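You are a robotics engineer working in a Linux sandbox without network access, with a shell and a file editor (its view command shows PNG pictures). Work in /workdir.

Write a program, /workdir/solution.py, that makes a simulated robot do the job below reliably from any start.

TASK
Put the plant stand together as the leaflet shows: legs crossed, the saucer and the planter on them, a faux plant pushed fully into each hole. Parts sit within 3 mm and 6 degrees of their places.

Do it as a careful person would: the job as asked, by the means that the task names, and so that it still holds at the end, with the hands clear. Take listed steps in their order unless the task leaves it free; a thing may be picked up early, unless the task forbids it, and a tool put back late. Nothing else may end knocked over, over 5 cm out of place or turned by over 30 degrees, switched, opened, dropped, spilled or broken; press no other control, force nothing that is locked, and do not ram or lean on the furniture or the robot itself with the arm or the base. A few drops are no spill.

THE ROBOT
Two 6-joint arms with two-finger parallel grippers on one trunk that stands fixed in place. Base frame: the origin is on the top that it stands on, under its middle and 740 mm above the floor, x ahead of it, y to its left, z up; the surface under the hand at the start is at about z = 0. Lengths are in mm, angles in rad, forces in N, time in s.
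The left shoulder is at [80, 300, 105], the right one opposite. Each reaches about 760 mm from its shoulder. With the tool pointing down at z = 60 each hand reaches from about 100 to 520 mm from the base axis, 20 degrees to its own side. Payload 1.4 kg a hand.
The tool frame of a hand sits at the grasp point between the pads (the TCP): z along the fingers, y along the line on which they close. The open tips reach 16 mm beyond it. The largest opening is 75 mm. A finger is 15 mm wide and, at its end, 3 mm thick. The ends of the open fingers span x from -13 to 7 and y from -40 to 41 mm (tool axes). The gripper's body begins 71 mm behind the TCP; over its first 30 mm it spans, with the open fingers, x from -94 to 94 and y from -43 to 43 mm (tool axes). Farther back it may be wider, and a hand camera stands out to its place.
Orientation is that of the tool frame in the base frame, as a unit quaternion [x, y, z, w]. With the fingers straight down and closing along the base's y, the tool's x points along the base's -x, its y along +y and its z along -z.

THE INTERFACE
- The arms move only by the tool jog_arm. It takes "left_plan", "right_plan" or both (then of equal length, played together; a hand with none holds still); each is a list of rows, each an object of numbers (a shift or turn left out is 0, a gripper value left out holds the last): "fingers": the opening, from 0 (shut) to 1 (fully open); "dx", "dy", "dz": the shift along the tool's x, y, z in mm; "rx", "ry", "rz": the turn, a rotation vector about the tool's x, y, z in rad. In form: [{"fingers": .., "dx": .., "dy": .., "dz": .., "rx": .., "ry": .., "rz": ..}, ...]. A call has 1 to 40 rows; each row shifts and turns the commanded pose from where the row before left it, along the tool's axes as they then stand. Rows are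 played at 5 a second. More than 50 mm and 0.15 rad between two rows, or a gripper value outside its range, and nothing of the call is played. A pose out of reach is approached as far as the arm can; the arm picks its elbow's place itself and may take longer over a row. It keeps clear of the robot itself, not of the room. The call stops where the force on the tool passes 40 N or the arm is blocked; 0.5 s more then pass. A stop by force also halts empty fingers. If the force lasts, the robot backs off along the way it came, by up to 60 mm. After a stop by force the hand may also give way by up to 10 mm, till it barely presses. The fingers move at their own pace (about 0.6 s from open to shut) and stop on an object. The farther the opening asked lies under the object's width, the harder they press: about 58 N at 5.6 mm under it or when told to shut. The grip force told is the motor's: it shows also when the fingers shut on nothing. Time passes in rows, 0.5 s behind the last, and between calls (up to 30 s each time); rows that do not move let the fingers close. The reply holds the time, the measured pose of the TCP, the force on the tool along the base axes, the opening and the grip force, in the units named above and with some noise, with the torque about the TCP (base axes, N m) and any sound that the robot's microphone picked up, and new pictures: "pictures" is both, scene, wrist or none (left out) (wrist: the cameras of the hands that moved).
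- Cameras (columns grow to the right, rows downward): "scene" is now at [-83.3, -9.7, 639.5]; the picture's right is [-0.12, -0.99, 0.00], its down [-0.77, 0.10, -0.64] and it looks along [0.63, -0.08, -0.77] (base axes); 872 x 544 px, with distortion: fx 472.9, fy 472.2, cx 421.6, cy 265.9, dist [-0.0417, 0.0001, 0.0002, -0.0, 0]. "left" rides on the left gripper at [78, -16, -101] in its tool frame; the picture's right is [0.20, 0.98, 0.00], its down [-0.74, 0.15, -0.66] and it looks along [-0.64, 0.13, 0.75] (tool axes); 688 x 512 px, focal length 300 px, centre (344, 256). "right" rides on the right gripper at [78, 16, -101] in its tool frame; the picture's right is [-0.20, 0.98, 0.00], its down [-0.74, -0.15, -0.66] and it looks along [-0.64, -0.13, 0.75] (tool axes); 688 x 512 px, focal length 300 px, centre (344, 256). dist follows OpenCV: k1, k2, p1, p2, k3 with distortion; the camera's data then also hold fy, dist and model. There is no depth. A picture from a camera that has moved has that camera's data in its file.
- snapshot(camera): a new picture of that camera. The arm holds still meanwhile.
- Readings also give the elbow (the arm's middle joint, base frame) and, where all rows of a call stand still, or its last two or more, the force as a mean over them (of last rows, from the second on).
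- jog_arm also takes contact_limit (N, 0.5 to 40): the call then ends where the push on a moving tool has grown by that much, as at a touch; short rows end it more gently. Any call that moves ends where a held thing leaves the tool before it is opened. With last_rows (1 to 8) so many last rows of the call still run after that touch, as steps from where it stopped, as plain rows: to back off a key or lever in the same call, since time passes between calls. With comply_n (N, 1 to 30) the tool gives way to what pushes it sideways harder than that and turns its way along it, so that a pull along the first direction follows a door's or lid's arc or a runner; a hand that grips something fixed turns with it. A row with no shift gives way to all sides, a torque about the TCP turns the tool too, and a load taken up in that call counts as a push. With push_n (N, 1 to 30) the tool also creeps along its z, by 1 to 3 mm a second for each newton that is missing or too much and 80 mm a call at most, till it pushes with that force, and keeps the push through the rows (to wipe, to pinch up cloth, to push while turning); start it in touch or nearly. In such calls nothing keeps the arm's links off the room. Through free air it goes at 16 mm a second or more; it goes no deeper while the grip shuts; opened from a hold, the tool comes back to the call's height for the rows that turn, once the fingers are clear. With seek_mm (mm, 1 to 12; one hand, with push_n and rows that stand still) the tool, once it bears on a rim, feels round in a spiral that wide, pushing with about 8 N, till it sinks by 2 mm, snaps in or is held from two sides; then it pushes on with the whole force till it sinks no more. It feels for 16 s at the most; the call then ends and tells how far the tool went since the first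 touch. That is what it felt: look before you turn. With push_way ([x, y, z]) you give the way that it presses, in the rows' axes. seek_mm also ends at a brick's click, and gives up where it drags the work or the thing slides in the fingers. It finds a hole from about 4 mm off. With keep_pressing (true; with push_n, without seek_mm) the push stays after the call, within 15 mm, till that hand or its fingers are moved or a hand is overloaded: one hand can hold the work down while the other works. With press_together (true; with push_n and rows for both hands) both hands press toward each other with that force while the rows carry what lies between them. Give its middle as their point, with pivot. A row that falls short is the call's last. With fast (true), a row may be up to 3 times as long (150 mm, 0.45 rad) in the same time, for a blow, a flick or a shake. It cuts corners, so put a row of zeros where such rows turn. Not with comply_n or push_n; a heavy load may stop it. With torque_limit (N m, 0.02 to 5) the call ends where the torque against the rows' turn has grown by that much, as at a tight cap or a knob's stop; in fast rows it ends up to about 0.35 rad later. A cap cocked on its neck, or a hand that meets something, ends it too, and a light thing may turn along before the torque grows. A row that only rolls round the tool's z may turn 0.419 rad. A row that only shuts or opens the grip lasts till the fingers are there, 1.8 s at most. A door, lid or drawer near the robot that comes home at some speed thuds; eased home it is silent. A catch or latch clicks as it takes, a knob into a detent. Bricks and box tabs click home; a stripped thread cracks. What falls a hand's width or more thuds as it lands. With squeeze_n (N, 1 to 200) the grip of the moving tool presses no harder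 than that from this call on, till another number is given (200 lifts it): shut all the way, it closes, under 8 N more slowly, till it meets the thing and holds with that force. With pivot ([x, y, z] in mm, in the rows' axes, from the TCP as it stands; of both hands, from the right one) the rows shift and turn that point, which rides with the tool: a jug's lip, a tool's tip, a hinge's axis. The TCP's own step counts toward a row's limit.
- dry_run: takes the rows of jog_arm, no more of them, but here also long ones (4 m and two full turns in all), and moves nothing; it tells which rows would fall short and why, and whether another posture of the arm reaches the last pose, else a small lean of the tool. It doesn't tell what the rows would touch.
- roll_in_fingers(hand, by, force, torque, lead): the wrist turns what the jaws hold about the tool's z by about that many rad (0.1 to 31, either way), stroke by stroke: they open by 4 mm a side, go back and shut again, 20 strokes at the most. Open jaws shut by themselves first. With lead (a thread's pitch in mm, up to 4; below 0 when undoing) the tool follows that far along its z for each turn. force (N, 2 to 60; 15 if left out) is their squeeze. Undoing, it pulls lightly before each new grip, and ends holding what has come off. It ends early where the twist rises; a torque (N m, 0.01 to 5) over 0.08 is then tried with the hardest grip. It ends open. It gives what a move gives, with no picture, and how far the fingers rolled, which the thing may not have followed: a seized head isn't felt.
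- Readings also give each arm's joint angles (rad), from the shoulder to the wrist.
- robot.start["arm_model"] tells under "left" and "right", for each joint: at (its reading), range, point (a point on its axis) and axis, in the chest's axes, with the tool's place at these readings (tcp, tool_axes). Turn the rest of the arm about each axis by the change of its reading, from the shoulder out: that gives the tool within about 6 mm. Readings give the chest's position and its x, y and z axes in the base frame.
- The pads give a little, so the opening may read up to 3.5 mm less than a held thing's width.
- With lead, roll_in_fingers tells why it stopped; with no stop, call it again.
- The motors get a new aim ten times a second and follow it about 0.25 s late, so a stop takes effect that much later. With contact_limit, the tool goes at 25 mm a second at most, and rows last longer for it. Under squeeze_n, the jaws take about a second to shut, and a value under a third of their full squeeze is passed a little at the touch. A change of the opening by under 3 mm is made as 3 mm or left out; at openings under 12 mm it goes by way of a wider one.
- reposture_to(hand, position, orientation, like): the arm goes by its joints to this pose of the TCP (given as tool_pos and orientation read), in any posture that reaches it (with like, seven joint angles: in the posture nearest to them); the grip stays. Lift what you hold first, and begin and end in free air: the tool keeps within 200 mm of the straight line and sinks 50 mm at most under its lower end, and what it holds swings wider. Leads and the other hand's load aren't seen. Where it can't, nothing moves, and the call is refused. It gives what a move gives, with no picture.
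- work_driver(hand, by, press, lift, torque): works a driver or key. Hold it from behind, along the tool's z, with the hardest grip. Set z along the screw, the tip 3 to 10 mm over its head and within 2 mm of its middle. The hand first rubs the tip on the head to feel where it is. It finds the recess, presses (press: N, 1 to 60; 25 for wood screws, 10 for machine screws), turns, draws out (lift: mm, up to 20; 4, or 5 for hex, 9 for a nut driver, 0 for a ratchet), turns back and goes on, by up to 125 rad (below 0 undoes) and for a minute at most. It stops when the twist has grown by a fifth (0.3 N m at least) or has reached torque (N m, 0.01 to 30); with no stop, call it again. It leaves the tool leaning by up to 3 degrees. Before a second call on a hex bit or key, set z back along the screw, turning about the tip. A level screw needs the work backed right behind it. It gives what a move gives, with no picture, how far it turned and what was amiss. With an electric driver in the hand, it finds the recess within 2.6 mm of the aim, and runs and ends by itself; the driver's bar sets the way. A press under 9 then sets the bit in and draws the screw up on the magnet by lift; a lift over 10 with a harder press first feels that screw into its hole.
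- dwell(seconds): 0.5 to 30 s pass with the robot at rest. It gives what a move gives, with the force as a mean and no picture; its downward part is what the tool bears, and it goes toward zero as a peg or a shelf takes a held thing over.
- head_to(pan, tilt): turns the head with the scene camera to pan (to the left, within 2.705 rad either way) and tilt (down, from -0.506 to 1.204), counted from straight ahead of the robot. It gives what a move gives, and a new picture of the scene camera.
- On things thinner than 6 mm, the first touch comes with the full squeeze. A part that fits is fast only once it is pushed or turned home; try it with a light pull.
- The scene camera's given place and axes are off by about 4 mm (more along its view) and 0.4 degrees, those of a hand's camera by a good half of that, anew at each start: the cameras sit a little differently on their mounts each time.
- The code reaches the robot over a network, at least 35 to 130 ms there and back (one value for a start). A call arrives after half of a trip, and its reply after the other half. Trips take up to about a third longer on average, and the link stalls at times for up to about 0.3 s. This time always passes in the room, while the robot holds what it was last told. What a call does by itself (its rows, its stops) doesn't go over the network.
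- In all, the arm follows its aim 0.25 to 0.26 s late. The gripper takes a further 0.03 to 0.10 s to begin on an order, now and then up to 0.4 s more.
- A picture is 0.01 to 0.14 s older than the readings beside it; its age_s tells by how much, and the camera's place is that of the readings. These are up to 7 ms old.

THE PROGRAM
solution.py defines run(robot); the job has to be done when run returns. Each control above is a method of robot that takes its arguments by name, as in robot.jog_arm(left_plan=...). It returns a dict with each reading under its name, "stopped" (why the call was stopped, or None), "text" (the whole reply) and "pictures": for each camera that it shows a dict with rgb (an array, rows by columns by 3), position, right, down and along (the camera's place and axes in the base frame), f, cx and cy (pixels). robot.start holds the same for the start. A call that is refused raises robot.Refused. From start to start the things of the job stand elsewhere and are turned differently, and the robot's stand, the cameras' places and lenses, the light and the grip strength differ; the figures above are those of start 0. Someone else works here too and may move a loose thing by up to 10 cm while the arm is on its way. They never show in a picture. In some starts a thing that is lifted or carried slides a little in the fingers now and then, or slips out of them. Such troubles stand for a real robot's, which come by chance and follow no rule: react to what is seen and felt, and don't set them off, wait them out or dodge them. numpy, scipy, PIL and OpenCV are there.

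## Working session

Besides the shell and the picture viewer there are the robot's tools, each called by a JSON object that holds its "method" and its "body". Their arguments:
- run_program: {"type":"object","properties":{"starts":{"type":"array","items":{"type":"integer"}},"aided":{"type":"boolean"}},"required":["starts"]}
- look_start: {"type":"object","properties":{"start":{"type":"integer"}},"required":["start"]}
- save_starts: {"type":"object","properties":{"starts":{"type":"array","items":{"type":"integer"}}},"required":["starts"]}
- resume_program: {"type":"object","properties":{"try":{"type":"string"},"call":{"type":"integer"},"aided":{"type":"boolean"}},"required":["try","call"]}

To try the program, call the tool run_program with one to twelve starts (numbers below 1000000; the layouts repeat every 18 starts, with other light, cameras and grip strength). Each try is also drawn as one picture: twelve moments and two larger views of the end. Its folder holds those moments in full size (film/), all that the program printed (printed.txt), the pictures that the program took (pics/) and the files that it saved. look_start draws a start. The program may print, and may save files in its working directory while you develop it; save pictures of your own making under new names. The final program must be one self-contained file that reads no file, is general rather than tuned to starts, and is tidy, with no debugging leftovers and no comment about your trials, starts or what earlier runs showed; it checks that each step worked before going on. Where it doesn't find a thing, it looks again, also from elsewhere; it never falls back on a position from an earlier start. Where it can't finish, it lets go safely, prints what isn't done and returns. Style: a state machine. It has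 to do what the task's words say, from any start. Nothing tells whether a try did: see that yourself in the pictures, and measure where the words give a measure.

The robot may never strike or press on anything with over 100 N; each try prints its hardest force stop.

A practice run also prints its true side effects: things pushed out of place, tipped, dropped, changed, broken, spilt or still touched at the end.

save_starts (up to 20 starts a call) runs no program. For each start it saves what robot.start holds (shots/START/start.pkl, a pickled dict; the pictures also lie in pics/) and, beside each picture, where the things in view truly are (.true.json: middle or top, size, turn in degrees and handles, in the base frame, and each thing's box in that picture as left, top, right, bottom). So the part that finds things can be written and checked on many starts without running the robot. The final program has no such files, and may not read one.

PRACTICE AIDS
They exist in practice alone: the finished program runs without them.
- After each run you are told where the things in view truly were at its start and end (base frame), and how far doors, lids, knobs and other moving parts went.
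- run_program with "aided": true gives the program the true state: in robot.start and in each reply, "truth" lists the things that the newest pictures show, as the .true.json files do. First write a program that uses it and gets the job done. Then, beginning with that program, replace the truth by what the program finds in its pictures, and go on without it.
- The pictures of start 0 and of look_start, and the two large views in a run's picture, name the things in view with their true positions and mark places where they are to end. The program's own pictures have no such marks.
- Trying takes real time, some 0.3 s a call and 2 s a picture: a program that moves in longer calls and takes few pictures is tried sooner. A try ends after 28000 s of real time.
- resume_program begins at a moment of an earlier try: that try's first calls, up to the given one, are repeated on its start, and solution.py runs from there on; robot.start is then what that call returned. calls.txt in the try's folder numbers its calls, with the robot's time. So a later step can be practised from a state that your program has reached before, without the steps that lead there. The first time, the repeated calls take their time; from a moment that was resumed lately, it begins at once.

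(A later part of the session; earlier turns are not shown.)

```bash
cd /workdir; python3 -c "
import json,pickle,glob
import numpy as np
np.set_printoptions(precision=4,suppress=True,linewidth=150)
for s in [18,36,19,22,40,26]:
    print('--',s)
    for t in json.load(open(f'shots/{s}/pics/000_scene.true.json'))['things']:
        print('   ',t['name'],t['centre'],t['yaw'],t['tilt'])
from scipy.spatial.transform import Rotation as Rot
for s in [0,1,2]:
  S=pickle.load(open(f'shots/{s}/start.pkl','rb'))
  for h in ('left','right'):
    m=S['arm_model'][h]
    at=np.array(m['at']);P=np.array(m['point']);A=np.array(m['axis'])
    q=np.array([0,0,0,np.pi/2,np.pi/2,np.pi/2,0])
    T=np.eye(4); out=[]
    for i in range(7):
        if i==2: continue
        a=A[i]/np.linalg.norm(A[i])
        out.append((T[:3,:3]@P[i]+T[:3,3],T[:3,:3]@a))
        R=Rot.from_rotvec(a*(q[i]-at[i])).as_matrix(); E=np.eye(4);E[:3,:3]=R;E[:3,3]=P[i]-R@P[i]
        T=T@E
    print(s,h)
    if s==0 or h=='left':
        for p,a in out: print('  ',p.round(1),a.round(3))
    print('  tcp',T[:3,:3]@m['tcp']+T[:3,3], (T[:3,:3]@np.array(m['tool_axes']).T).round(3).tolist())
"
```

```text
-- 18
    crossing leg frame [428.0, -197.0, 69.0] 0.0 0
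    gilt saucer [266.0, 264.0, 14.0] 158.0 0
    white planter [435.0, 290.0, 47.0] 170.0 0
    faux cactus [436.0, 11.0, 21.0] 13.0 90
    faux succulent [256.0, -356.0, 29.0] 55.0 0
    faux succulent [124.0, -200.0, 29.0] 85.0 0
    plant stand leaflet [638.0, 262.0, 133.0] -90.0 0
    notched leg frame [368.0, 3.0, 69.0] -90.0 0
    planter project board [368.0, 3.0, 15.0] -90.0 0
-- 36
    crossing leg frame [428.0, -197.0, 69.0] 0.0 0
    gilt saucer [266.0, 264.0, 14.0] 158.0 0
    white planter [435.0, 290.0, 47.0] 170.0 0
    faux cactus [436.0, 11.0, 21.0] 13.0 90
    faux succulent [256.0, -356.0, 29.0] 55.0 0
    faux succulent [124.0, -200.0, 29.0] 85.0 0
    plant stand leaflet [638.0, 262.0, 133.0] -90.0 0
    notched leg frame [368.0, 3.0, 69.0] -90.0 0
    planter project board [368.0, 3.0, 15.0] -90.0 0
-- 19
    crossing leg frame [428.0, -97.0, 69.0] 0.0 0
    gilt saucer [243.0, 322.0, 14.0] 142.0 0
    white planter [453.0, 358.0, 47.0] 58.0 0
    faux cactus [506.0, -32.0, 21.0] -53.0 90
    faux succulent [103.0, -88.0, 29.0] -120.0 0
    faux succulent [157.0, -196.0, 29.0] 52.0 0
    notched leg frame [368.0, 103.0, 69.0] -90.0 0
    planter project board [368.0, 103.0, 15.0] -90.0 0
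    plant stand leaflet [647.0, 370.0, 133.0] -90.0 0
-- 22
    crossing leg frame [428.0, -97.0, 69.0] 0.0 0
    gilt saucer [277.0, 349.0, 14.0] 62.0 0
    white planter [452.0, 301.0, 47.0] -134.0 0
    faux cactus [260.0, 231.0, 21.0] 125.0 90
    faux succulent [222.0, -77.0, 35.0] -109.0 0
    faux succulent [166.0, -170.0, 28.0] 143.0 167
    notched leg frame [368.0, 103.0, 69.0] -90.0 0
    planter project board [368.0, 103.0, 15.0] -90.0 0
    plant stand leaflet [649.0, 367.0, 133.0] -90.0 0
-- 40
    crossing leg frame [428.0, -97.0, 69.0] 0.0 0
    gilt saucer [277.0, 349.0, 14.0] 62.0 0
    white planter [452.0, 301.0, 47.0] -134.0 0
    faux cactus [260.0, 231.0, 21.0] 125.0 90
    faux succulent [222.0, -77.0, 35.0] -109.0 0
    faux succulent [166.0, -170.0, 28.0] 143.0 167
    notched leg frame [368.0, 103.0, 69.0] -90.0 0
    planter project board [368.0, 103.0, 15.0] -90.0 0
    plant stand leaflet [649.0, 367.0, 133.0] -90.0 0
-- 26
    crossing leg frame [378.0, -147.0, 69.0] 0.0 0
    gilt saucer [238.0, 228.0, 14.0] -90.0 0
    white planter [398.0, 268.0, 47.0] -90.0 0
    faux cactus [220.0, 94.0, 21.0] 54.0 90
    faux succulent [148.0, -178.0, 27.0] 50.0 124
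    faux succulent [221.0, -253.0, 29.0] 91.0 0
    plant stand leaflet [594.0, 285.0, 133.0] -90.0 0
    notched leg frame [318.0, 53.0, 69.0] -90.0 0
    planter project board [318.0, 53.0, 15.0] -90.0 0
0 left
   [ 60.  300.  -40.9] [ 0.  0. -1.]
   [ 80. 300.   0.] [-0.  1.  0.]
   [ 80. 300. 264.] [-0.  1. -0.]
   [325.  300.  324.1] [-0.  1. -0.]
   [364.5 300.  250. ] [1. 0. 0.]
   [325.  300.  214.8] [-0. -0.  1.]
  tcp [281.0316 300.0201  83.7108] [[-1.0, -0.0, 0.0], [-0.0, 1.0, 0.0], [-0.0, 0.0, -1.0]]
0 right
   [  60.  -300.   -40.9] [0. 0. 1.]
   [  80.  -299.9    0. ] [0. 1. 0.]
   [  80. -300.  264.] [ 0.  1. -0.]
   [ 325. -300.  324.] [ 0.  1. -0.]
   [ 364.5 -300.   250. ] [-1.  0.  0.]
   [ 325.  -300.   214.7] [-0.  0. -1.]
  tcp [ 280.9954 -300.0361   83.6637] [[-1.0, -0.0, -0.0], [0.0, 1.0, 0.0], [0.0, -0.0, -1.0]]
1 left
   [ 60.  300.  -40.9] [ 0.  0. -1.]
   [ 80. 300.  -0.] [0. 1. 0.]
   [ 79.9 300.  264. ] [0. 1. 0.]
   [325.  299.9 324.1] [ 0.  1. -0.]
   [364.5 300.  250.1] [ 1. -0.  0.]
   [325.  300.  214.8] [-0.  0.  1.]
  tcp [280.9805 300.0012  83.7441] [[-1.0, -0.0, 0.0], [-0.0, 1.0, -0.0], [-0.0, -0.0, -1.0]]
1 right
  tcp [ 281.0303 -299.9937   83.6899] [[-1.0, -0.0, 0.0], [-0.0, 1.0, -0.0], [0.0, -0.0, -1.0]]
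2 left
   [ 60.  300.  -40.9] [ 0.  0. -1.]
   [ 80. 300.   0.] [0. 1. 0.]
   [ 80.  299.9 264. ] [ 0.  1. -0.]
   [325.  299.9 324.1] [ 0.  1. -0.]
   [364.5 300.  250. ] [ 1. -0.  0.]
   [325.  299.9 214.7] [-0. -0.  1.]
  tcp [281.0286 299.9374  83.6793] [[-1.0, 0.0, 0.0], [0.0, 1.0, 0.0], [0.0, 0.0, -1.0]]
2 right
  tcp [ 281.0071 -299.9862   83.7405] [[-1.0, -0.0, 0.0], [-0.0, 1.0, 0.0], [-0.0, -0.0, -1.0]]
```

```bash
cd /workdir/dev; cat > kin.py <<'EOF'
import numpy as np
from scipy.spatial.transform import Rotation as Rot

DOWN = np.diag([-1.0, 1.0, -1.0])
SIDE = {'left': -1.0, 'right': 1.0}
def rot(v): return Rot.from_rotvec(v).as_matrix()
def rotvec(R): return Rot.from_matrix(R).as_rotvec()
def Rx(a): c, s = np.cos(a), np.sin(a); return np.array([[1, 0, 0], [0, c, -s], [0, s, c]])
def Ry(a): c, s = np.cos(a), np.sin(a); return np.array([[c, 0, s], [0, 1, 0], [-s, 0, c]])
def Rz(a): c, s = np.cos(a), np.sin(a); return np.array([[c, -s, 0], [s, c, 0], [0, 0, 1]])
def pose(R=None, p=(0, 0, 0)):
    T = np.eye(4)
    if R is not None: T[:3, :3] = R
    T[:3, 3] = p
    return T
def inv(T): return pose(T[:3, :3].T, -T[:3, :3].T @ T[:3, 3])
def apply(T, P): return np.asarray(P) @ T[:3, :3].T + T[:3, 3]
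def wrap(a): return (a + np.pi) % (2 * np.pi) - np.pi

# joints: yaw, shoulder, elbow, wrist pitch, wrist yaw, roll (all zero: upper arm upright, tool down)
LOW = np.array([-2.55, -1.535, -1.535, -3.106, -1.535, -2.059])
HIGH = np.array([2.55, 2.059, 1.483, -0.035, 1.535, 2.059])
def joints(hand, a):
    s = SIDE[hand]
    return np.array([s * a[0], a[1], a[3] - np.pi / 2, a[4] - np.pi / 2, -s * (a[5] - np.pi / 2), -s * a[6]])
def chain(hand, q):
    base = np.array([60.0, -300.0 * SIDE[hand], 105.0])
    Z = Rz(q[0])
    sh = base + Z @ [20.0, 0, 0]
    el = sh + Z @ Ry(q[1]) @ [0, 0, 264.0]
    wr = el + Z @ Ry(q[1] + q[2]) @ [245.0, 0, 60.0]
    R4 = Z @ Ry(q[1] + q[2] + q[3])
    W = wr + R4 @ [0, 0, -74.0]
    R = R4 @ Rx(q[4]) @ Rz(q[5]) @ DOWN
    pts = np.array([base, sh, el, wr, W, W])
    axes = np.array([[0, 0, 1.0], Z[:, 1], Z[:, 1], Z[:, 1], R4[:, 0], -R[:, 2]])
    return pose(R, W + R @ [44.0, 0, 166.3]), pts, axes
def fk(hand, q): return chain(hand, q)[0]
def ik(hand, T):
    R = T[:3, :3]
    W = T[:3, 3] - R @ [44.0, 0, 166.3] - [60.0, -300.0 * SIDE[hand], 105.0]
    yaw = np.arctan2(W[1], W[0])
    M = Rz(-yaw) @ R @ DOWN
    wy = np.arcsin(np.clip(-M[1, 2], -1, 1))
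    pitch = np.arctan2(M[0, 2], M[2, 2])
    roll = np.arctan2(M[1, 0], M[1, 1])
    r = np.hypot(W[0], W[1]) - 20 + 74 * np.sin(pitch)
    z = W[2] + 74 * np.cos(pitch)
    d = np.hypot(r, z); f = np.hypot(245, 60)
    c = (264 ** 2 + d * d - f * f) / (2 * 264 * d)
    if abs(c) > 1: return None
    sh = np.arctan2(r, z) - np.arccos(c)
    fore = np.arctan2(60, 245) - np.arctan2(z - 264 * np.cos(sh), r - 264 * np.sin(sh))
    return np.array([yaw, sh, fore - sh, wrap(pitch - fore + np.pi / 2) - np.pi / 2, wy, roll])
def margin(q):
    return -9 if q is None else min((q - LOW).min(), (HIGH - q).min())
def read_pose(r, h): return pose(Rot.from_quat(r[h + '_orientation']).as_matrix(), r[h + '_tool_pos'])
def tool(p, heading=0, lean=0, side=0, roll=0):
    return pose(Rz(heading) @ Ry(-lean) @ Rx(side) @ Rz(roll) @ DOWN, p)
def rows_along(T, path):
    rows = []
    for U in path:
        D = inv(T) @ U
        rows.append(dict(zip(('dx', 'dy', 'dz', 'rx', 'ry', 'rz'), map(float, np.r_[D[:3, 3], rotvec(D[:3, :3])]))))
        T = U
    return rows
def line(A, B, step=30, ang=0.1):
    rv = rotvec(A[:3, :3].T @ B[:3, :3]); d = B[:3, 3] - A[:3, 3]
    n = int(max(1, np.ceil(np.linalg.norm(d) / step), np.ceil(np.linalg.norm(rv) / ang)))
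    return [pose(A[:3, :3] @ rot(rv * t), A[:3, 3] + d * t) for t in np.arange(1, n + 1) / n]
EOF
python3 -c "
from kin import *
import pickle
np.set_printoptions(precision=3,suppress=True,linewidth=150)
for s in range(4):
  S=pickle.load(open(f'../shots/{s}/start.pkl','rb'))
  for h in ('left','right'):
    q=joints(h,S[h+'_joint angles']);T=fk(h,q);U=read_pose(S,h)
    print(T[:3,3]-U[:3,3],np.degrees(rotvec(T[:3,:3]@U[:3,:3].T)),np.abs(ik(h,T)-q).max())
print(fk('left',joints('left',[0.094, 0.201, 0.0, 1.84, 0.56, 1.716, 0.084]))[:3,3],[464.4,282.1,79.1])
print(fk('right',joints('right',[-0.778, -0.031, 0.0, 1.77, 1.436, 1.555, -0.771]))[:3,3],[199.4, -477.0, 147.7])
for lean in (-30,-15,0,10,20,30,45,60,90):
    o=[]
    for r in range(100,750,50):
        zs=[z for z in range(10,500,5) if margin(ik('right',tool([60+r,-300,z],lean=np.radians(lean))))>0.05]
        o.append(f'{zs[0]:3d}-{zs[-1]:3d}' if zs else '   -   ')
    print(f'{lean:3d}',' '.join(o))
print('   ',' '.join(f'{r:7d}' for r in range(100,750,50)))
"

```

```text
[-0.002  0.239 -0.136] [0.066 0.04  0.055] 4.440892098500626e-16
[0.035 0.193 0.336] [ 0.051 -0.075  0.061] 2.220446049250313e-16
[-0.319 -0.023 -0.201] [ 0.069  0.038 -0.   ] 4.440892098500626e-16
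[-0.147 -0.312 -0.314] [ 0.039  0.098 -0.005] 2.220446049250313e-16
[-0.116  0.042  0.208] [0.068 0.04  0.113] 5.273559366969494e-16
[ 0.084 -0.227 -0.334] [-0.076  0.159 -0.175] 5.551115123125783e-17
[-0.329  0.206 -0.148] [-0.043 -0.015  0.06 ] 8.881784197001252e-16
[ 0.33  -0.063 -0.021] [-0.069 -0.019 -0.114] 5.551115123125783e-16
[463.887 282.423  78.616] [464.4, 282.1, 79.1]
[ 199.759 -477.058  147.435] [199.4, -477.0, 147.7]
-30  10- 90  10- 85  10- 70  10- 40    -       -       -       -       -       -       -       -       -   
-15  10-110  10-120  10-115  10-105  10- 80  10- 45    -       -       -       -       -       -       -   
  0  10-135  10-155  10-165  10-165  10-155  10-135  10-100  10- 40    -       -       -       -       -   
 10  10-150  10-180  10-200  10-205  10-200  10-185  10-160  10-120  10- 45    -       -       -       -   
 20  10-175  10-210  10-235  10-245  10-245  10-240  10-220  10-185  10-130  10- 25    -       -       -   
 30  10-205  10-250  10-275  10-290  10-295  10-290  10-275  10-245  10-200  10-130  10- 10    -       -   
 45  75-270  10-315  10-345  10-365  10-370  10-365  10-355  10-325  10-290  10-240  10-170  10- 60    -   
 60    -    115-400  45-425  35-440  10-445  10-440  10-425  10-400  10-370  10-330  10-280  10-210  10- 95
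 90    -       -    235-495 160-495 155-495 100-495  80-495  65-495  35-495  10-485  10-445  10-395  10-330
        100     150     200     250     300     350     400     450     500     550     600     650     700
```

```bash
cd /workdir/dev; cat > devbase.py <<'EOF'
import pickle, os
np.set_printoptions(precision=2,suppress=True,linewidth=170)
class Dev:
    def __init__(s,robot):
        s.robot=robot; s.r=robot.start; s.cmd={h:read_pose(s.r,h) for h in SIDE}; s.log=[]
    def play(s,h,path,pics='none',still=0,**k):
        for U in path:
            assert margin(ik(h,U))>0.0,(U,ik(h,U))
        rows=rows_along(s.cmd[h],path)+[{}]*still
        while rows:
            s.r=s.robot.jog_arm(**{h+'_plan':rows[:40]},pictures=pics if len(rows)<=40 else 'none',**k); rows=rows[40:]
        s.cmd[h]=path[-1]
        M=read_pose(s.r,h)
        print(h,'cmd',s.cmd[h][:3,3],'err',M[:3,3]-s.cmd[h][:3,3],np.degrees(rotvec(M[:3,:3]@s.cmd[h][:3,:3].T)),s.r['stopped'],s.r[h+'_contact_force'],s.r['clock'],'REACH' if 'reach' in s.r['text'] else '')
        s.log.append(dict(h=h,cmd=s.cmd[h],r=s.r))
    def go(s,h,T,pics='none',**k): s.play(h,line(s.cmd[h],T),pics,**k)
    def gq(s,h,T,pics='none',**k):
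        a,b=ik(h,s.cmd[h]),ik(h,T)
        n=int(np.ceil(np.abs(a-b).sum()/0.1))+1
        n=max(2,min(n,int(np.ceil(np.linalg.norm(a-b)/0.06))+1))
        s.play(h,[fk(h,a+(b-a)*t) for t in np.arange(1,n+1)/n],pics,**k)
    def save(s): pickle.dump(s.log,open('log.pkl','wb'))
EOF
cat > e1.py <<'EOF'
def run(robot):
    d=Dev(robot); rng=np.random.default_rng(1)
    for h in SIDE:
        sg=-SIDE[h]
        d.go(h,tool([400,292*sg,140]))
        d.go(h,tool([400,292*sg,220],lean=0.45))
        d.gq(h,tool([200,540*sg,230],heading=1.05*sg,lean=0.45))
    r=robot.head_to(pan=0,tilt=0.95); d.log.append(dict(h='head',r=r))
    for h in SIDE:
        sg=-SIDE[h]
        n=0
        while n<22:
            p=np.array([rng.uniform(180,430),sg*rng.uniform(-120,300),rng.uniform(190,250)])
            hd=np.arctan2(p[1]-300*sg,p[0]-60)
            T=tool(p,hd,rng.uniform(0.2,0.55),rng.uniform(-.4,.4),rng.uniform(-1.2,1.2))
            if margin(ik(h,T))<0.1: continue
            c=apply(T,[78,0,-101]); a=T[:3,:3]@np.array([-0.4,0,0.9]); g=c-a*c[2]/a[2]
            if not(250<g[0]<500 and abs(g[1])<230): continue
            qa,qb=ik(h,d.cmd[h]),ik(h,T)
            if min(fk(h,qa+(qb-qa)*t)[2,3] for t in np.linspace(0,1,20))<180: continue
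            d.gq(h,T,'wrist',still=2); n+=1
        d.gq(h,tool([300,300*sg,250],lean=0.5))
        d.gq(h,tool([200,540*sg,230],heading=1.05*sg,lean=0.45))
    d.save()
EOF
cat kin.py devbase.py e1.py > ../solution.py
```

```text
(no output)
```

{"method": "run_program", "body": {"starts": [11,29], "aided": true}}

```text
start 11: the program ran to its end; ended at 273 s after 56 calls; force stops 0; side effects: none; picture: runs/005_start11/film.png
truly, at the start (base frame, mm): crossing leg frame middle [428.0, -197.0, 69.0], turned 0.0 degrees; gilt saucer middle [248.0, 176.0, 14.0], turned 81.0 degrees; white planter middle [448.0, 218.0, 47.0], turned -90.0 degrees; faux cactus middle [472.0, -14.0, 21.0], turned 23.0 degrees; faux succulent middle [123.0, -174.0, 29.0], turned 106.0 degrees; faux succulent middle [243.0, -381.0, 29.0], turned 49.0 degrees; plant stand leaflet middle [644.0, 209.0, 133.0], turned -92.0 degrees; notched leg frame middle [368.0, 3.0, 69.0], turned -90.0 degrees; planter project board middle [368.0, 3.0, 15.0], turned -90.0 degrees
truly, at the end (base frame, mm): crossing leg frame middle [428.0, -197.0, 69.0], turned 0.0 degrees; gilt saucer middle [248.0, 176.0, 14.0], turned 81.0 degrees; white planter middle [448.0, 218.0, 47.0], turned -90.0 degrees; faux cactus middle [472.0, -14.0, 21.0], turned 23.0 degrees; faux succulent middle [123.0, -174.0, 29.0], turned 106.0 degrees; faux succulent middle [243.0, -381.0, 29.0], turned 49.0 degrees
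6] None [2.4, -0.1, 4.0] 146.9 
right cmd [ 251.95 -284.42  205.84] err [ 8.75 -2.58  3.36] [-0.8  -0.94 -0.64] None [2.8, 1.5, 5.0] 154.7 
right cmd [ 231.87 -115.89  236.67] err [-5.17 -7.81 -7.17] [-1.4   1.03 -0.19] None [-3.2, -3.8, -6.1] 160.9 
right cmd [201.   -11.31 205.31] err [-5.5  -8.99 -6.01] [-1.29  1.49  0.85] None [-2.1, -6.1, -5.6] 165.3 
right cmd [214.51 -58.18 222.09] err [ 0.09 -0.82 -2.09] [ 0.06 -0.96 -0.56] None [-5.2, -3.4, -7.3] 170.2 
right cmd [ 283.42 -168.46  209.76] err [-0.82 -1.24 -1.16] [-1.48  0.62  0.74] None [4.9, 1.7, 4.3] 175.0 
right cmd [ 288.6  -245.76  213.02] err [ 3.2  -1.04 -0.92] [-0.84 -1.14 -0.25] None [-0.1, 3.0, 0.0] 178.2 
right cmd [ 234.72 -131.78  221.8 ] err [-2.82 -0.42 -9.7 ] [-0.66  2.09 -0.74] None [1.1, -0.5, -4.0] 184.2 
right cmd [ 289.06 -218.95  204.08] err [-0.26 -2.25 -1.08] [-1.23  0.95  0.68] None [3.4, 1.3, 3.8] 190.2 
right cmd [213.23 -82.93 211.49] err [-1.93  0.23 -2.89] [ 0.98  0.71 -0.64] None [-2.2, -4.4, -5.9] 195.6 
right cmd [287.67   2.91 229.11] err [-6.47 -9.11 -3.51] [-1.84 -0.16  0.41] None [-7.4, -4.7, -5.9] 200.0 
right cmd [ 237.03 -204.09  232.31] err [3.07 6.59 1.29] [ 2.11 -0.02 -0.76] None [3.3, 2.3, 4.3] 206.0 
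right cmd [288.16   5.19 210.59] err [-7.76 -5.99 -5.59] [-1.94  0.14  0.66] None [-7.2, -2.7, -4.6] 213.0 
right cmd [ 357.91 -246.26  206.31] err [ 7.59 -0.04 -1.01] [-0.23 -1.23  0.95] None [6.7, 0.0, 3.4] 217.3 
right cmd [ 292.55 -268.2   194.27] err [8.25 0.   2.23] [ 1.29 -0.7  -1.04] None [5.2, -0.9, 3.0] 223.8 
right cmd [256.89 -25.92 201.43] err [-6.99 -7.98 -4.03] [-0.67  1.32  0.88] None [-3.5, -5.9, -4.9] 229.8 
right cmd [305.69  87.52 246.01] err [ 1.11 -3.62  4.59] [ 1.43 -0.27  0.53] None [-5.9, -9.9, -8.6] 235.8 
right cmd [ 230.14 -152.14  205.93] err [3.76 7.44 2.87] [ 1.22 -0.5   1.29] None [3.1, 3.7, 4.6] 241.3 
right cmd [ 297.8  -168.9   210.34] err [-5.2  -1.6   2.36] [-0.63  0.21 -0.71] None [-0.9, 1.8, 1.1] 246.3 
right cmd [254.92 -76.78 227.65] err [-0.42 -0.02 -2.35] [ 1.58  0.65 -0.5 ] None [-0.8, -5.8, -7.2] 251.5 
right cmd [ 316.03 -156.6   196.9 ] err [-0.43 -1.4  -1.4 ] [-0.68 -1.02 -0.53] None [-6.8, 0.2, -4.0] 257.1 
right cmd [ 182.75 -148.46  203.9 ] err [-1.45 -2.54  1.8 ] [-0.48  0.81  0.44] None [2.7, 0.2, 4.0] 264.7 
right cmd [ 300. -300.  250.] err [-1.5 -2.8 -2.2] [-0.69 -0.79 -1.  ] None [-3.6, 1.9, -7.4] 269.9 
right cmd [ 200. -540.  230.] err [-7.9  8.8 -2.5] [0.95 1.53 0.23] None [-1.9, 5.2, -5.7] 273.4

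start 29: the program ran to its end; ended at 273 s after 56 calls; force stops 0; side effects: none; picture: runs/005_start29/film.png
truly, at the start (base frame, mm): crossing leg frame middle [428.0, -197.0, 69.0], turned 0.0 degrees; gilt saucer middle [248.0, 176.0, 14.0], turned 81.0 degrees; white planter middle [448.0, 218.0, 47.0], turned -90.0 degrees; faux cactus middle [472.0, -14.0, 21.0], turned 23.0 degrees; faux succulent middle [123.0, -174.0, 29.0], turned 106.0 degrees; faux succulent middle [243.0, -381.0, 29.0], turned 49.0 degrees; plant stand leaflet middle [644.0, 209.0, 133.0], turned -92.0 degrees; notched leg frame middle [368.0, 3.0, 69.0], turned -90.0 degrees; planter project board middle [368.0, 3.0, 15.0], turned -90.0 degrees
truly, at the end (base frame, mm): crossing leg frame middle [428.0, -197.0, 69.0], turned 0.0 degrees; gilt saucer middle [248.0, 176.0, 14.0], turned 81.0 degrees; white planter middle [448.0, 218.0, 47.0], turned -90.0 degrees; faux cactus middle [472.0, -14.0, 21.0], turned 23.0 degrees; faux succulent middle [123.0, -174.0, 29.0], turned 106.0 degrees; faux succulent middle [243.0, -381.0, 29.0], turned 49.0 degrees
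 [1.7, -0.7, 4.7] 147.0 
right cmd [ 251.95 -284.42  205.84] err [ 6.85 -2.28  4.96] [-1.06 -1.05 -0.5 ] None [3.9, 2.2, 4.8] 154.8 
right cmd [ 231.87 -115.89  236.67] err [-4.67 -9.21 -5.87] [-1.52  0.89 -0.12] None [-3.5, -3.7, -5.6] 161.0 
right cmd [201.   -11.31 205.31] err [-4.9  -8.99 -5.31] [-1.17  1.62  0.78] None [-2.7, -5.8, -4.5] 165.4 
right cmd [214.51 -58.18 222.09] err [-0.11 -0.82 -2.09] [ 0.06 -0.93 -0.71] None [-5.7, -3.9, -5.7] 170.2 
right cmd [ 283.42 -168.46  209.76] err [-1.82 -3.04 -3.26] [-1.47  0.64  0.63] None [3.7, 2.2, 3.2] 175.0 
right cmd [ 288.6  -245.76  213.02] err [ 0.6  -1.64 -3.72] [-0.76 -0.17 -0.38] None [-4.6, 4.4, -6.2] 178.2 
right cmd [ 234.72 -131.78  221.8 ] err [ -1.42  -1.32 -10.9 ] [-1.04  2.36 -0.9 ] None [2.3, -1.2, -3.9] 184.2 
right cmd [ 289.06 -218.95  204.08] err [-0.16 -2.05 -0.98] [-1.59  0.88  0.71] None [4.3, 2.1, 4.4] 190.2 
right cmd [213.23 -82.93 211.49] err [-1.93 -2.07 -3.29] [ 0.91  0.79 -0.63] None [-1.9, -4.5, -6.6] 195.6 
right cmd [287.67   2.91 229.11] err [-6.67 -7.21 -3.91] [-1.77 -0.05  0.56] None [-6.1, -3.7, -5.3] 200.0 
right cmd [ 237.03 -204.09  232.31] err [2.17 6.09 1.69] [ 2.1   0.15 -0.67] None [2.8, 2.9, 4.6] 206.0 
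right cmd [288.16   5.19 210.59] err [-7.76 -6.79 -4.99] [-1.94 -0.01  0.37] None [-6.1, -2.7, -4.0] 213.0 
right cmd [ 357.91 -246.26  206.31] err [ 6.29  0.26 -1.01] [-0.28 -1.05  0.87] None [5.6, -0.1, 2.2] 217.2 
right cmd [ 292.55 -268.2   194.27] err [7.65 0.2  2.83] [ 1.17 -0.92 -1.1 ] None [4.7, -3.1, 3.7] 223.6 
right cmd [256.89 -25.92 201.43] err [-7.89 -7.08 -4.83] [-0.78  1.37  0.57] None [-2.4, -5.0, -4.5] 229.6 
right cmd [305.69  87.52 246.01] err [ 0.91 -2.22  5.49] [ 1.33 -0.46  0.35] None [-4.1, -7.2, -7.1] 235.6 
right cmd [ 230.14 -152.14  205.93] err [1.86 6.54 1.87] [ 1.25 -0.39  1.3 ] None [1.7, 4.1, 4.6] 241.0 
right cmd [ 297.8  -168.9   210.34] err [-4.4  -2.5  -0.04] [-1.22  0.7  -0.93] None [-2.1, 1.5, -0.4] 246.0 
right cmd [254.92 -76.78 227.65] err [-1.82 -0.12 -3.75] [ 1.46  0.71 -0.68] None [-1.2, -6.9, -7.0] 251.2 
right cmd [ 316.03 -156.6   196.9 ] err [-0.73 -1.8  -1.9 ] [-0.93 -0.51 -0.41] None [-7.8, -0.8, -6.1] 256.8 
right cmd [ 182.75 -148.46  203.9 ] err [-2.15 -2.54  1.6 ] [-0.88  0.99  0.45] None [3.7, 0.0, 4.5] 264.4 
right cmd [ 300. -300.  250.] err [ 0.4 -1.7 -4. ] [-0.83 -0.31 -0.92] None [-4.5, 3.1, -6.8] 269.7 
right cmd [ 200. -540.  230.] err [-6.5  7.5 -3.7] [1.14 1.81 0.09] None [-1.2, 4.9, -4.7] 273.1
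```

```bash
cd /workdir; cat > dev/sheet.py <<'EOF'
import sys,glob
from PIL import Image,ImageDraw
def sheet(files,out,cols=4,w=430,rot=True):
    ims=[]
    for f in files:
        im=Image.open(f).convert('RGB')
        if rot and 'scene' not in f and 'film' not in f: im=im.rotate(180)
        im=im.resize((w,int(w*im.size[1]/im.size[0])),Image.LANCZOS)
        ImageDraw.Draw(im).text((3,3),f.split('/')[-1],fill=(255,0,0)); ims.append(im)
    h=max(i.size[1] for i in ims)
    M=Image.new('RGB',(w*cols,h*((len(ims)+cols-1)//cols)))
    for i,im in enumerate(ims): M.paste(im,((i%cols)*w,(i//cols)*h))
    M.save(out)
if __name__=='__main__':
    sheet(sys.argv[3:],'/workdir/pics/a.png',int(sys.argv[1]),int(sys.argv[2]))
EOF
ls runs/005_start11/pics/*.png | tr '\n' ' ' | sed 's#runs/005_start11/pics/##g'; python3 dev/sheet.py 4 430 $(ls runs/005_start11/pics/*_left.png | sed -n 2,13p)
```

```text
000_left.png 000_right.png 000_scene.png 009_scene.png 010_left.png 012_left.png 014_left.png 016_left.png 017_left.png 019_left.png 020_left.png 022_left.png 023_left.png 025_left.png 027_left.png 028_left.png 032_left.png 033_left.png 035_left.png 036_left.png 038_left.png 039_left.png 041_left.png 043_left.png 044_left.png 046_left.png 050_right.png 052_right.png 054_right.png 055_right.png 057_right.png 058_right.png 060_right.png 061_right.png 063_right.png 064_right.png 066_right.png 067_right.png 069_right.png 070_right.png 072_right.png 073_right.png 075_right.png 076_right.png 077_right.png 079_right.png 080_right.png 081_right.png 
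```

View /workdir/pics/a.png

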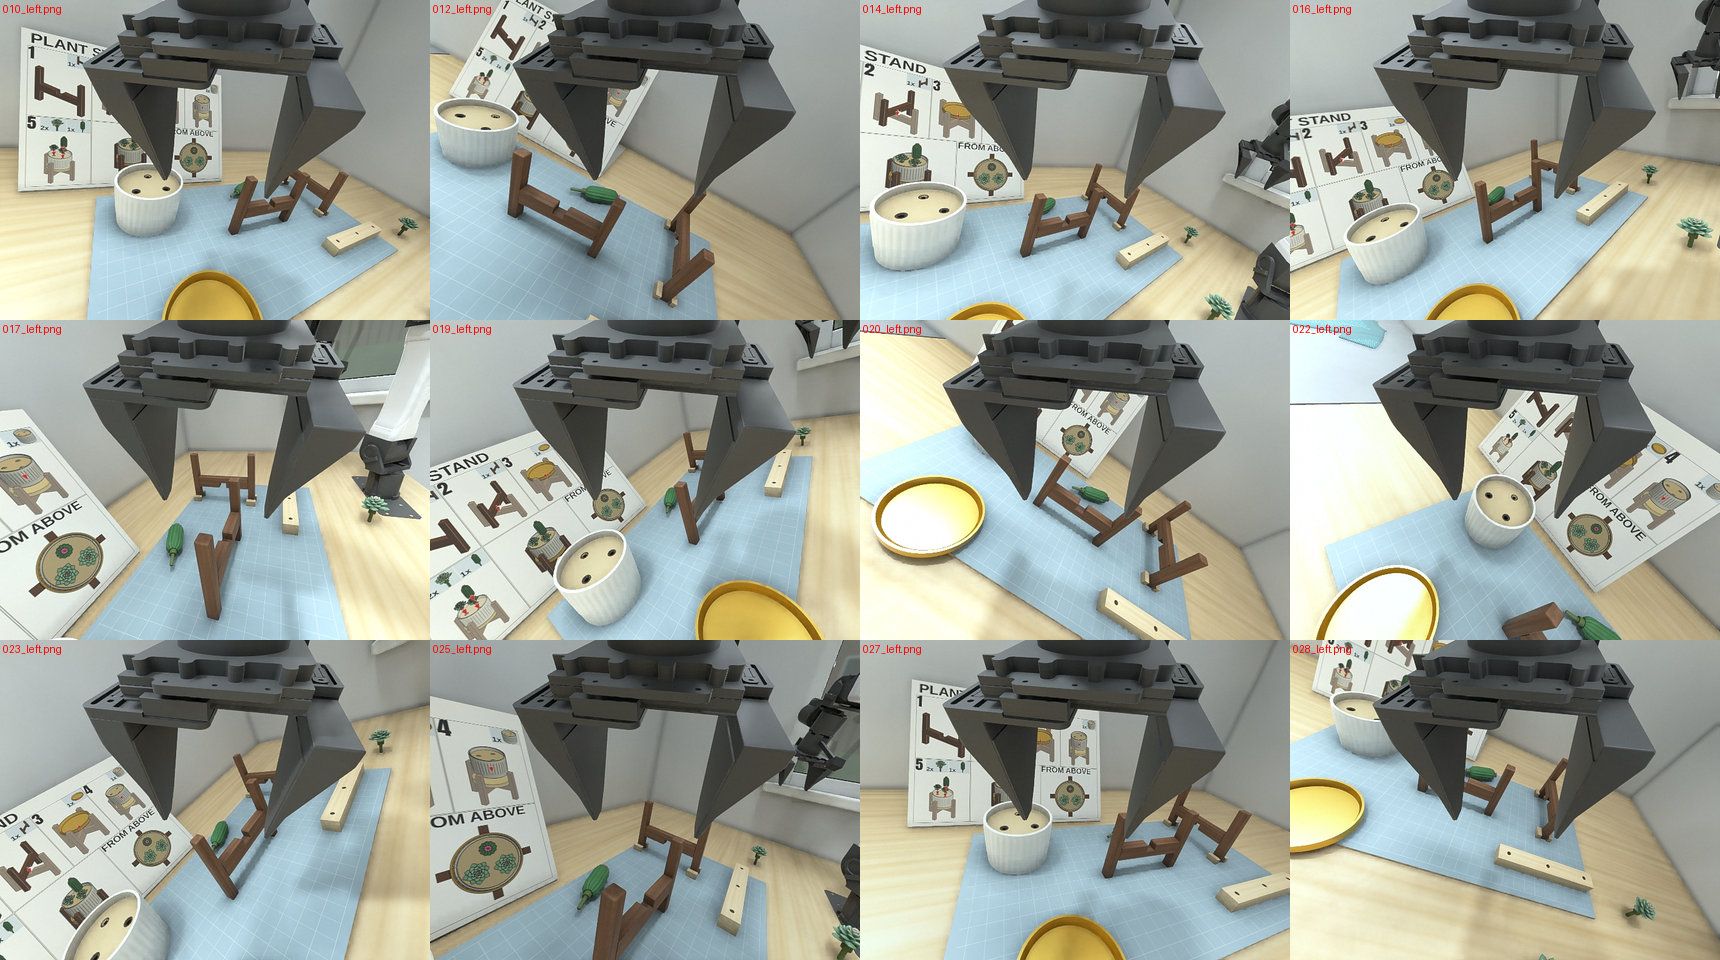

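```bash
cd /workdir/dev; cat > cam.py <<'EOF'
import cv2
from kin import *
np.set_printoptions(precision=2,suppress=True,linewidth=170)
class Cam:
    def __init__(s,pic):
        R=np.array([pic['right'],pic['down'],pic['along']],float).T
        U,_,V=np.linalg.svd(R)
        s.T=pose(U@V,pic['position']); s.f=np.array([pic['f'],pic.get('fy',pic['f'])]); s.c=np.array([pic['cx'],pic['cy']])-0.5
        s.k=np.array(pic.get('dist',np.zeros(5)),float); s.rgb=np.asarray(pic['rgb'])
    def project(s,P,T=None):
        Q=apply(inv(s.T if T is None else T),P); z=np.maximum(Q[...,2],1e-3)
        x,y=Q[...,0]/z,Q[...,1]/z; r=np.minimum(x*x+y*y,4); k=s.k
        g=1+r*(k[0]+r*(k[1]+r*k[4]))
        return np.stack([x*g+2*k[2]*x*y+k[3]*(r+2*x*x),y*g+k[2]*(r+2*y*y)+2*k[3]*x*y],-1)*s.f+s.c
    def rect(s,x0,x1,y0,y1,z,res=0.5,T=None):
        X,Y=np.meshgrid(np.arange(x1,x0,-res),np.arange(y1,y0,-res),indexing='ij')
        uv=s.project(np.stack([X,Y,np.full_like(X,z)],-1),T).astype(np.float32)
        return cv2.remap(s.rgb,uv[...,0],uv[...,1],cv2.INTER_CUBIC)
def save(a,n='a'): cv2.imwrite(f'/workdir/pics/{n}.png',np.ascontiguousarray(a[...,::-1]) if a.ndim==3 else a)
EOF
python3 -c "
from cam import *
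import pickle
L=pickle.load(open('../runs/005_start11/log.pkl','rb'))
P=[l for l in L if l['r']['pictures']]
c=Cam(P[0]['r']['pictures']['scene'])
a=c.rect(198,538,-317,323,6,0.4).astype(float)
save(np.clip((a-a[300:600,300:500].mean((0,1)))*3+128,0,255).astype(np.uint8))
"
```

```text
(no output)
```

View /workdir/pics/a.png

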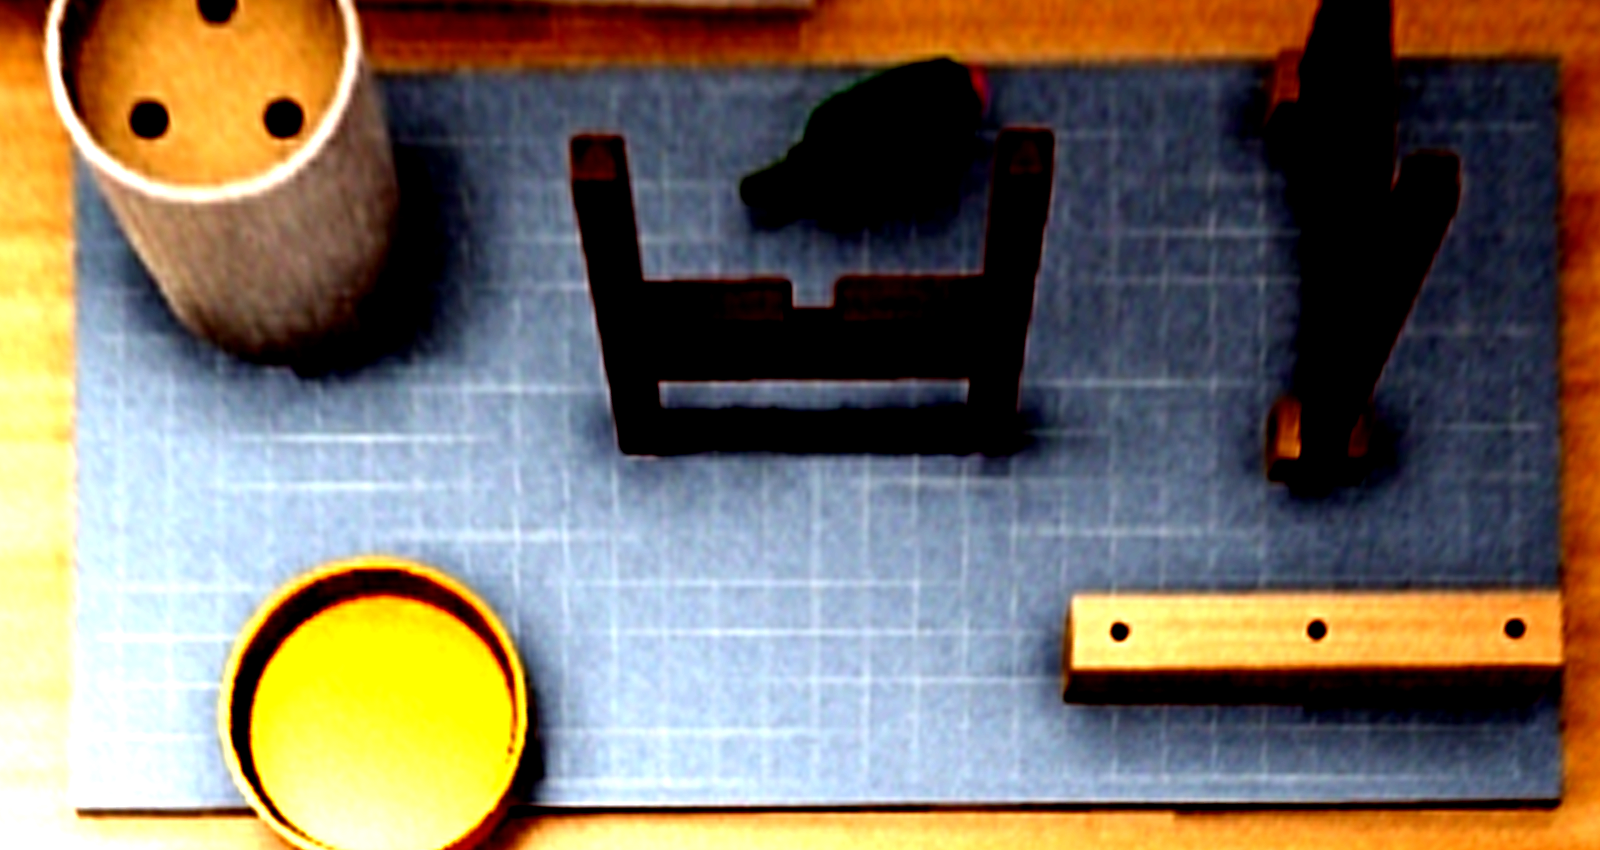

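```bash
cd /workdir/dev; cat > e2.py <<'EOF'
def run(robot):
    d=Dev(robot)
    for h in SIDE:
        sg=-SIDE[h]
        d.go(h,tool([400,292*sg,140]))
        d.go(h,tool([400,292*sg,220],lean=0.45))
    def view(h,p,hd,lean,z=200,pic='wrist'):
        hd=np.radians(hd);lean=np.radians(lean)
        a=np.arctan2(p[1]+300*SIDE[h],p[0]-60)
        up=tool([p[0],p[1],z],a,0.45,0,(hd-a))
        d.gq(h,up)
        d.go(h,tool([p[0],p[1],p[2]+60 if p[2]<100 else p[2]],hd,lean))
        d.go(h,tool(p,hd,lean),pic,still=2)
        d.go(h,tool([p[0],p[1],p[2]+60 if p[2]<100 else p[2]],hd,lean))
        d.go(h,up)
    d.gq('left',tool([200,540,230],heading=1.05,lean=0.45))
    view('right',[315,3,70],0,30)
    view('right',[375,3,115],0,10)
    view('right',[428,-255,70],90,35)
    view('right',[260,-185,90],0,5)
    view('right',[230,-381,85],-20,10)
    view('right',[203,-381,45],-20,35)
    view('right',[460,-60,90],70,20)
    d.gq('right',tool([300,-300,220],heading=0,lean=0.45))
    d.gq('right',tool([200,-540,230],heading=-1.05,lean=0.45))
    view('left',[270,176,70],-20,0)
    view('left',[228,186,70],-20,30)
    view('left',[470,218,130],0,10)
    view('left',[360,218,75],0,35)
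    view('left',[468,30,70],-60,20)
    view('left',[368,115,110],-90,30)
    d.save()
EOF
cat kin.py devbase.py e2.py > ../solution.py
cat > fake.py <<'EOF'
import pickle,sys,importlib.util
class R:
    def __init__(s,n): s.start=pickle.load(open(f'/workdir/shots/{n}/start.pkl','rb'))
    def jog_arm(s,**k): return s.start
    def head_to(s,**k): return s.start
    def dwell(s,**k): return s.start
    def snapshot(s,**k): return s.start
sys.path.insert(0,'/workdir'); import solution,os
os.chdir('/tmp'); solution.run(R(int(sys.argv[1])))
EOF
python3 fake.py 11 | tail -3
```

```text
left cmd [360. 218.  75.] err [39.1 75.2 40.5] [-1.06 35.    0.28] None [-0.5, -0.1, 0.2] 0.0 
left cmd [360. 218. 135.] err [ 39.1  75.2 -19.5] [-1.06 35.    0.28] None [-0.5, -0.1, 0.2] 0.0 
left cmd [360. 218. 200.] err [ 39.1  75.2 -84.5] [ 5.77 24.9   0.36] None [-0.5, -0.1, 0.2] 0.0 Traceback (most recent call last):
  File "/workdir/dev/fake.py", line 9, in <module>
    os.chdir('/tmp'); solution.run(R(int(sys.argv[1])))
                      ~~~~~~~~~~~~^^^^^^^^^^^^^^^^^^^^^
  File "/workdir/solution.py", line 122, in run
    view('left',[468,30,70],-60,20)
    ~~~~^^^^^^^^^^^^^^^^^^^^^^^^^^^
  File "/workdir/solution.py", line 103, in view
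    d.gq(h,up)
    ~~~~^^^^^^
  File "/workdir/solution.py", line 89, in gq
    n=int(np.ceil(np.abs(a-b).sum()/0.1))+1
                         ~^~
TypeError: unsupported operand type(s) for -: 'float' and 'NoneType'
```

```bash
cd /workdir/dev; sed -i "s/view('left',\[468,30,70\],-60,20)/view('left',[450,45,70],-60,25,z=180)/" e2.py; cat kin.py devbase.py e2.py > ../solution.py; python3 fake.py 11 | tail -1
```

```text
left cmd [368. 115. 200.] err [ 31.1 178.2 -84.5] [-7.78 28.46 88.69] None [-0.5, -0.1, 0.2] 0.0 
```

{"method": "run_program", "body": {"starts": [11], "aided": true}}

```text
start 11: the program ran to its end; ended at 132 s after 72 calls; force stops 0; side effects: none; picture: runs/006_start11/film.png
truly, at the start (base frame, mm): crossing leg frame middle [428.0, -197.0, 69.0], turned 0.0 degrees; gilt saucer middle [248.0, 176.0, 14.0], turned 81.0 degrees; white planter middle [448.0, 218.0, 47.0], turned -90.0 degrees; faux cactus middle [472.0, -14.0, 21.0], turned 23.0 degrees; faux succulent middle [123.0, -174.0, 29.0], turned 106.0 degrees; faux succulent middle [243.0, -381.0, 29.0], turned 49.0 degrees; plant stand leaflet middle [644.0, 209.0, 133.0], turned -92.0 degrees; notched leg frame middle [368.0, 3.0, 69.0], turned -90.0 degrees; planter project board middle [368.0, 3.0, 15.0], turned -90.0 degrees
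truly, at the end (base frame, mm): crossing leg frame middle [428.0, -197.0, 69.0], turned 0.0 degrees; gilt saucer middle [248.0, 176.0, 14.0], turned 81.0 degrees; white planter middle [448.0, 218.0, 47.0], turned -90.0 degrees; faux cactus middle [472.0, -14.0, 21.0], turned 23.0 degrees; faux succulent middle [123.0, -174.0, 29.0], turned 106.0 degrees; faux succulent middle [243.0, -381.0, 29.0], turned 49.0 degrees; notched leg frame middle [368.0, 3.0, 69.0], turned -90.0 degrees; planter project board middle [368.0, 3.0, 15.0], turned -90.0 degrees; plant stand leaflet middle [644.0, 209.0, 133.0], turned -92.0 degrees
3, 1.8, -3.1] 87.8 
left cmd [270. 176. 200.] err [-1.3  0.7  0.6] [ 0.33  1.22 -0.35] None [2.6, -1.7, 4.4] 89.4 
left cmd [228. 186. 200.] err [10.7 -0.7  3.7] [-0.47 -1.67 -0.16] None [3.8, 0.4, 5.3] 91.0 
left cmd [228. 186. 130.] err [-7.1  3.5 -1.9] [ 0.87  2.9  -1.38] None [4.8, -0.2, 3.4] 92.2 
left cmd [228. 186.  70.] err [-0.9  0.4  2.1] [ 0.27  1.12 -0.73] None [2.9, -1.3, 3.2] 93.5 
left cmd [228. 186. 130.] err [ 8.1 -5.6 -0.1] [-1.75 -1.55 -0.79] None [0.1, 2.2, -4.5] 94.6 
left cmd [228. 186. 200.] err [ 8.5 -0.8  0.3] [-0.52 -2.56  1.59] None [-4.2, 0.0, -5.1] 95.8 
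left cmd [470. 218. 200.] err [-9.9  1.3 -1.3] [0.33 1.28 0.49] None [-8.2, 0.0, -4.7] 100.7 
left cmd [470. 218. 130.] err [ 2.9 -0.5  1.8] [-1.4  -1.14  0.22] None [-11.0, 2.4, -6.2] 101.9 
left cmd [470. 218. 130.] err [0.6 0.  2.2] [-1.17 -0.55  0.24] None [-9.9, 2.4, -6.3] 103.1 
left cmd [470. 218. 130.] err [0.7 0.  2.3] [-1.17 -0.55  0.24] None [-10.5, 3.0, -4.6] 103.9 
left cmd [470. 218. 200.] err [-1.5  0.1 -3.6] [0.86 1.28 0.72] None [9.2, -1.8, 7.9] 105.1 
left cmd [360. 218. 200.] err [ 0.3  6.1 -2.3] [1.61 1.21 0.05] None [6.2, 0.2, 4.6] 108.3 
left cmd [360. 218. 135.] err [-4.5  1.2 -4.7] [ 0.31  2.7  -0.98] None [7.7, -0.3, 2.4] 109.6 
left cmd [360. 218.  75.] err [-1.6  1.3  4.9] [-0.23 -0.02 -0.79] None [-0.3, 1.2, 4.6] 111.0 
left cmd [360. 218. 135.] err [ 7.8 -3.4 -6.1] [-0.67 -1.25 -0.93] None [1.8, 2.4, -4.0] 112.0 
left cmd [360. 218. 200.] err [ 8.  -0.5  3.3] [ 0.13 -3.43  1.41] None [-5.3, 0.6, -4.1] 113.2 
left cmd [450.  45. 180.] err [-3.2  3.1  6.1] [-1.72  0.03  1.11] None [-9.8, 6.1, -7.4] 118.2 
left cmd [450.  45. 130.] err [-2.1  4.2 13. ] [ 1.06 -0.81  1.16] None [-0.7, -0.9, 2.8] 119.4 
left cmd [450.  45.  70.] err [ 0.3 -0.5 10.7] [ 0.4  -0.49  0.71] None [0.4, -1.2, 3.7] 120.8 
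left cmd [450.  45. 130.] err [ 7.9 -5.1  8.4] [-1.11 -2.89  0.65] None [-6.6, 3.5, -4.8] 121.8 
left cmd [450.  45. 180.] err [ 3.  -4.   0.1] [-1.38 -0.34 -1.  ] None [-6.9, 6.3, -6.5] 123.1 
left cmd [368. 115. 200.] err [ 1.2 -0.8 -3.7] [-0.08  1.9   1.01] None [6.1, -3.5, 4.4] 127.1 
left cmd [368. 115. 110.] err [1.3 3.9 5.2] [ 1.75 -0.7   1.45] None [1.2, -1.3, 2.8] 128.7 
left cmd [368. 115. 110.] err [0.7 0.1 6. ] [ 0.51 -0.5   0.64] None [-0.1, -1.0, 2.6] 129.9 
left cmd [368. 115. 110.] err [0.7 0.1 5.9] [ 0.51 -0.5   0.64] None [-0.2, 0.8, 3.1] 130.7 
left cmd [368. 115. 200.] err [  3.1  -8.3 -11.5] [-1.05  1.41 -1.7 ] None [1.6, 0.7, -4.0] 132.3
```

```bash
cd /workdir; python3 dev/sheet.py 3 600 $(ls runs/006_start11/pics/0*t.png | sed -n 3,15p); python3 - <<'EOF'
from PIL import Image
a=Image.open('/workdir/pics/a.png'); print(a.size)
EOF
```

```text
(1800, 2230)
```

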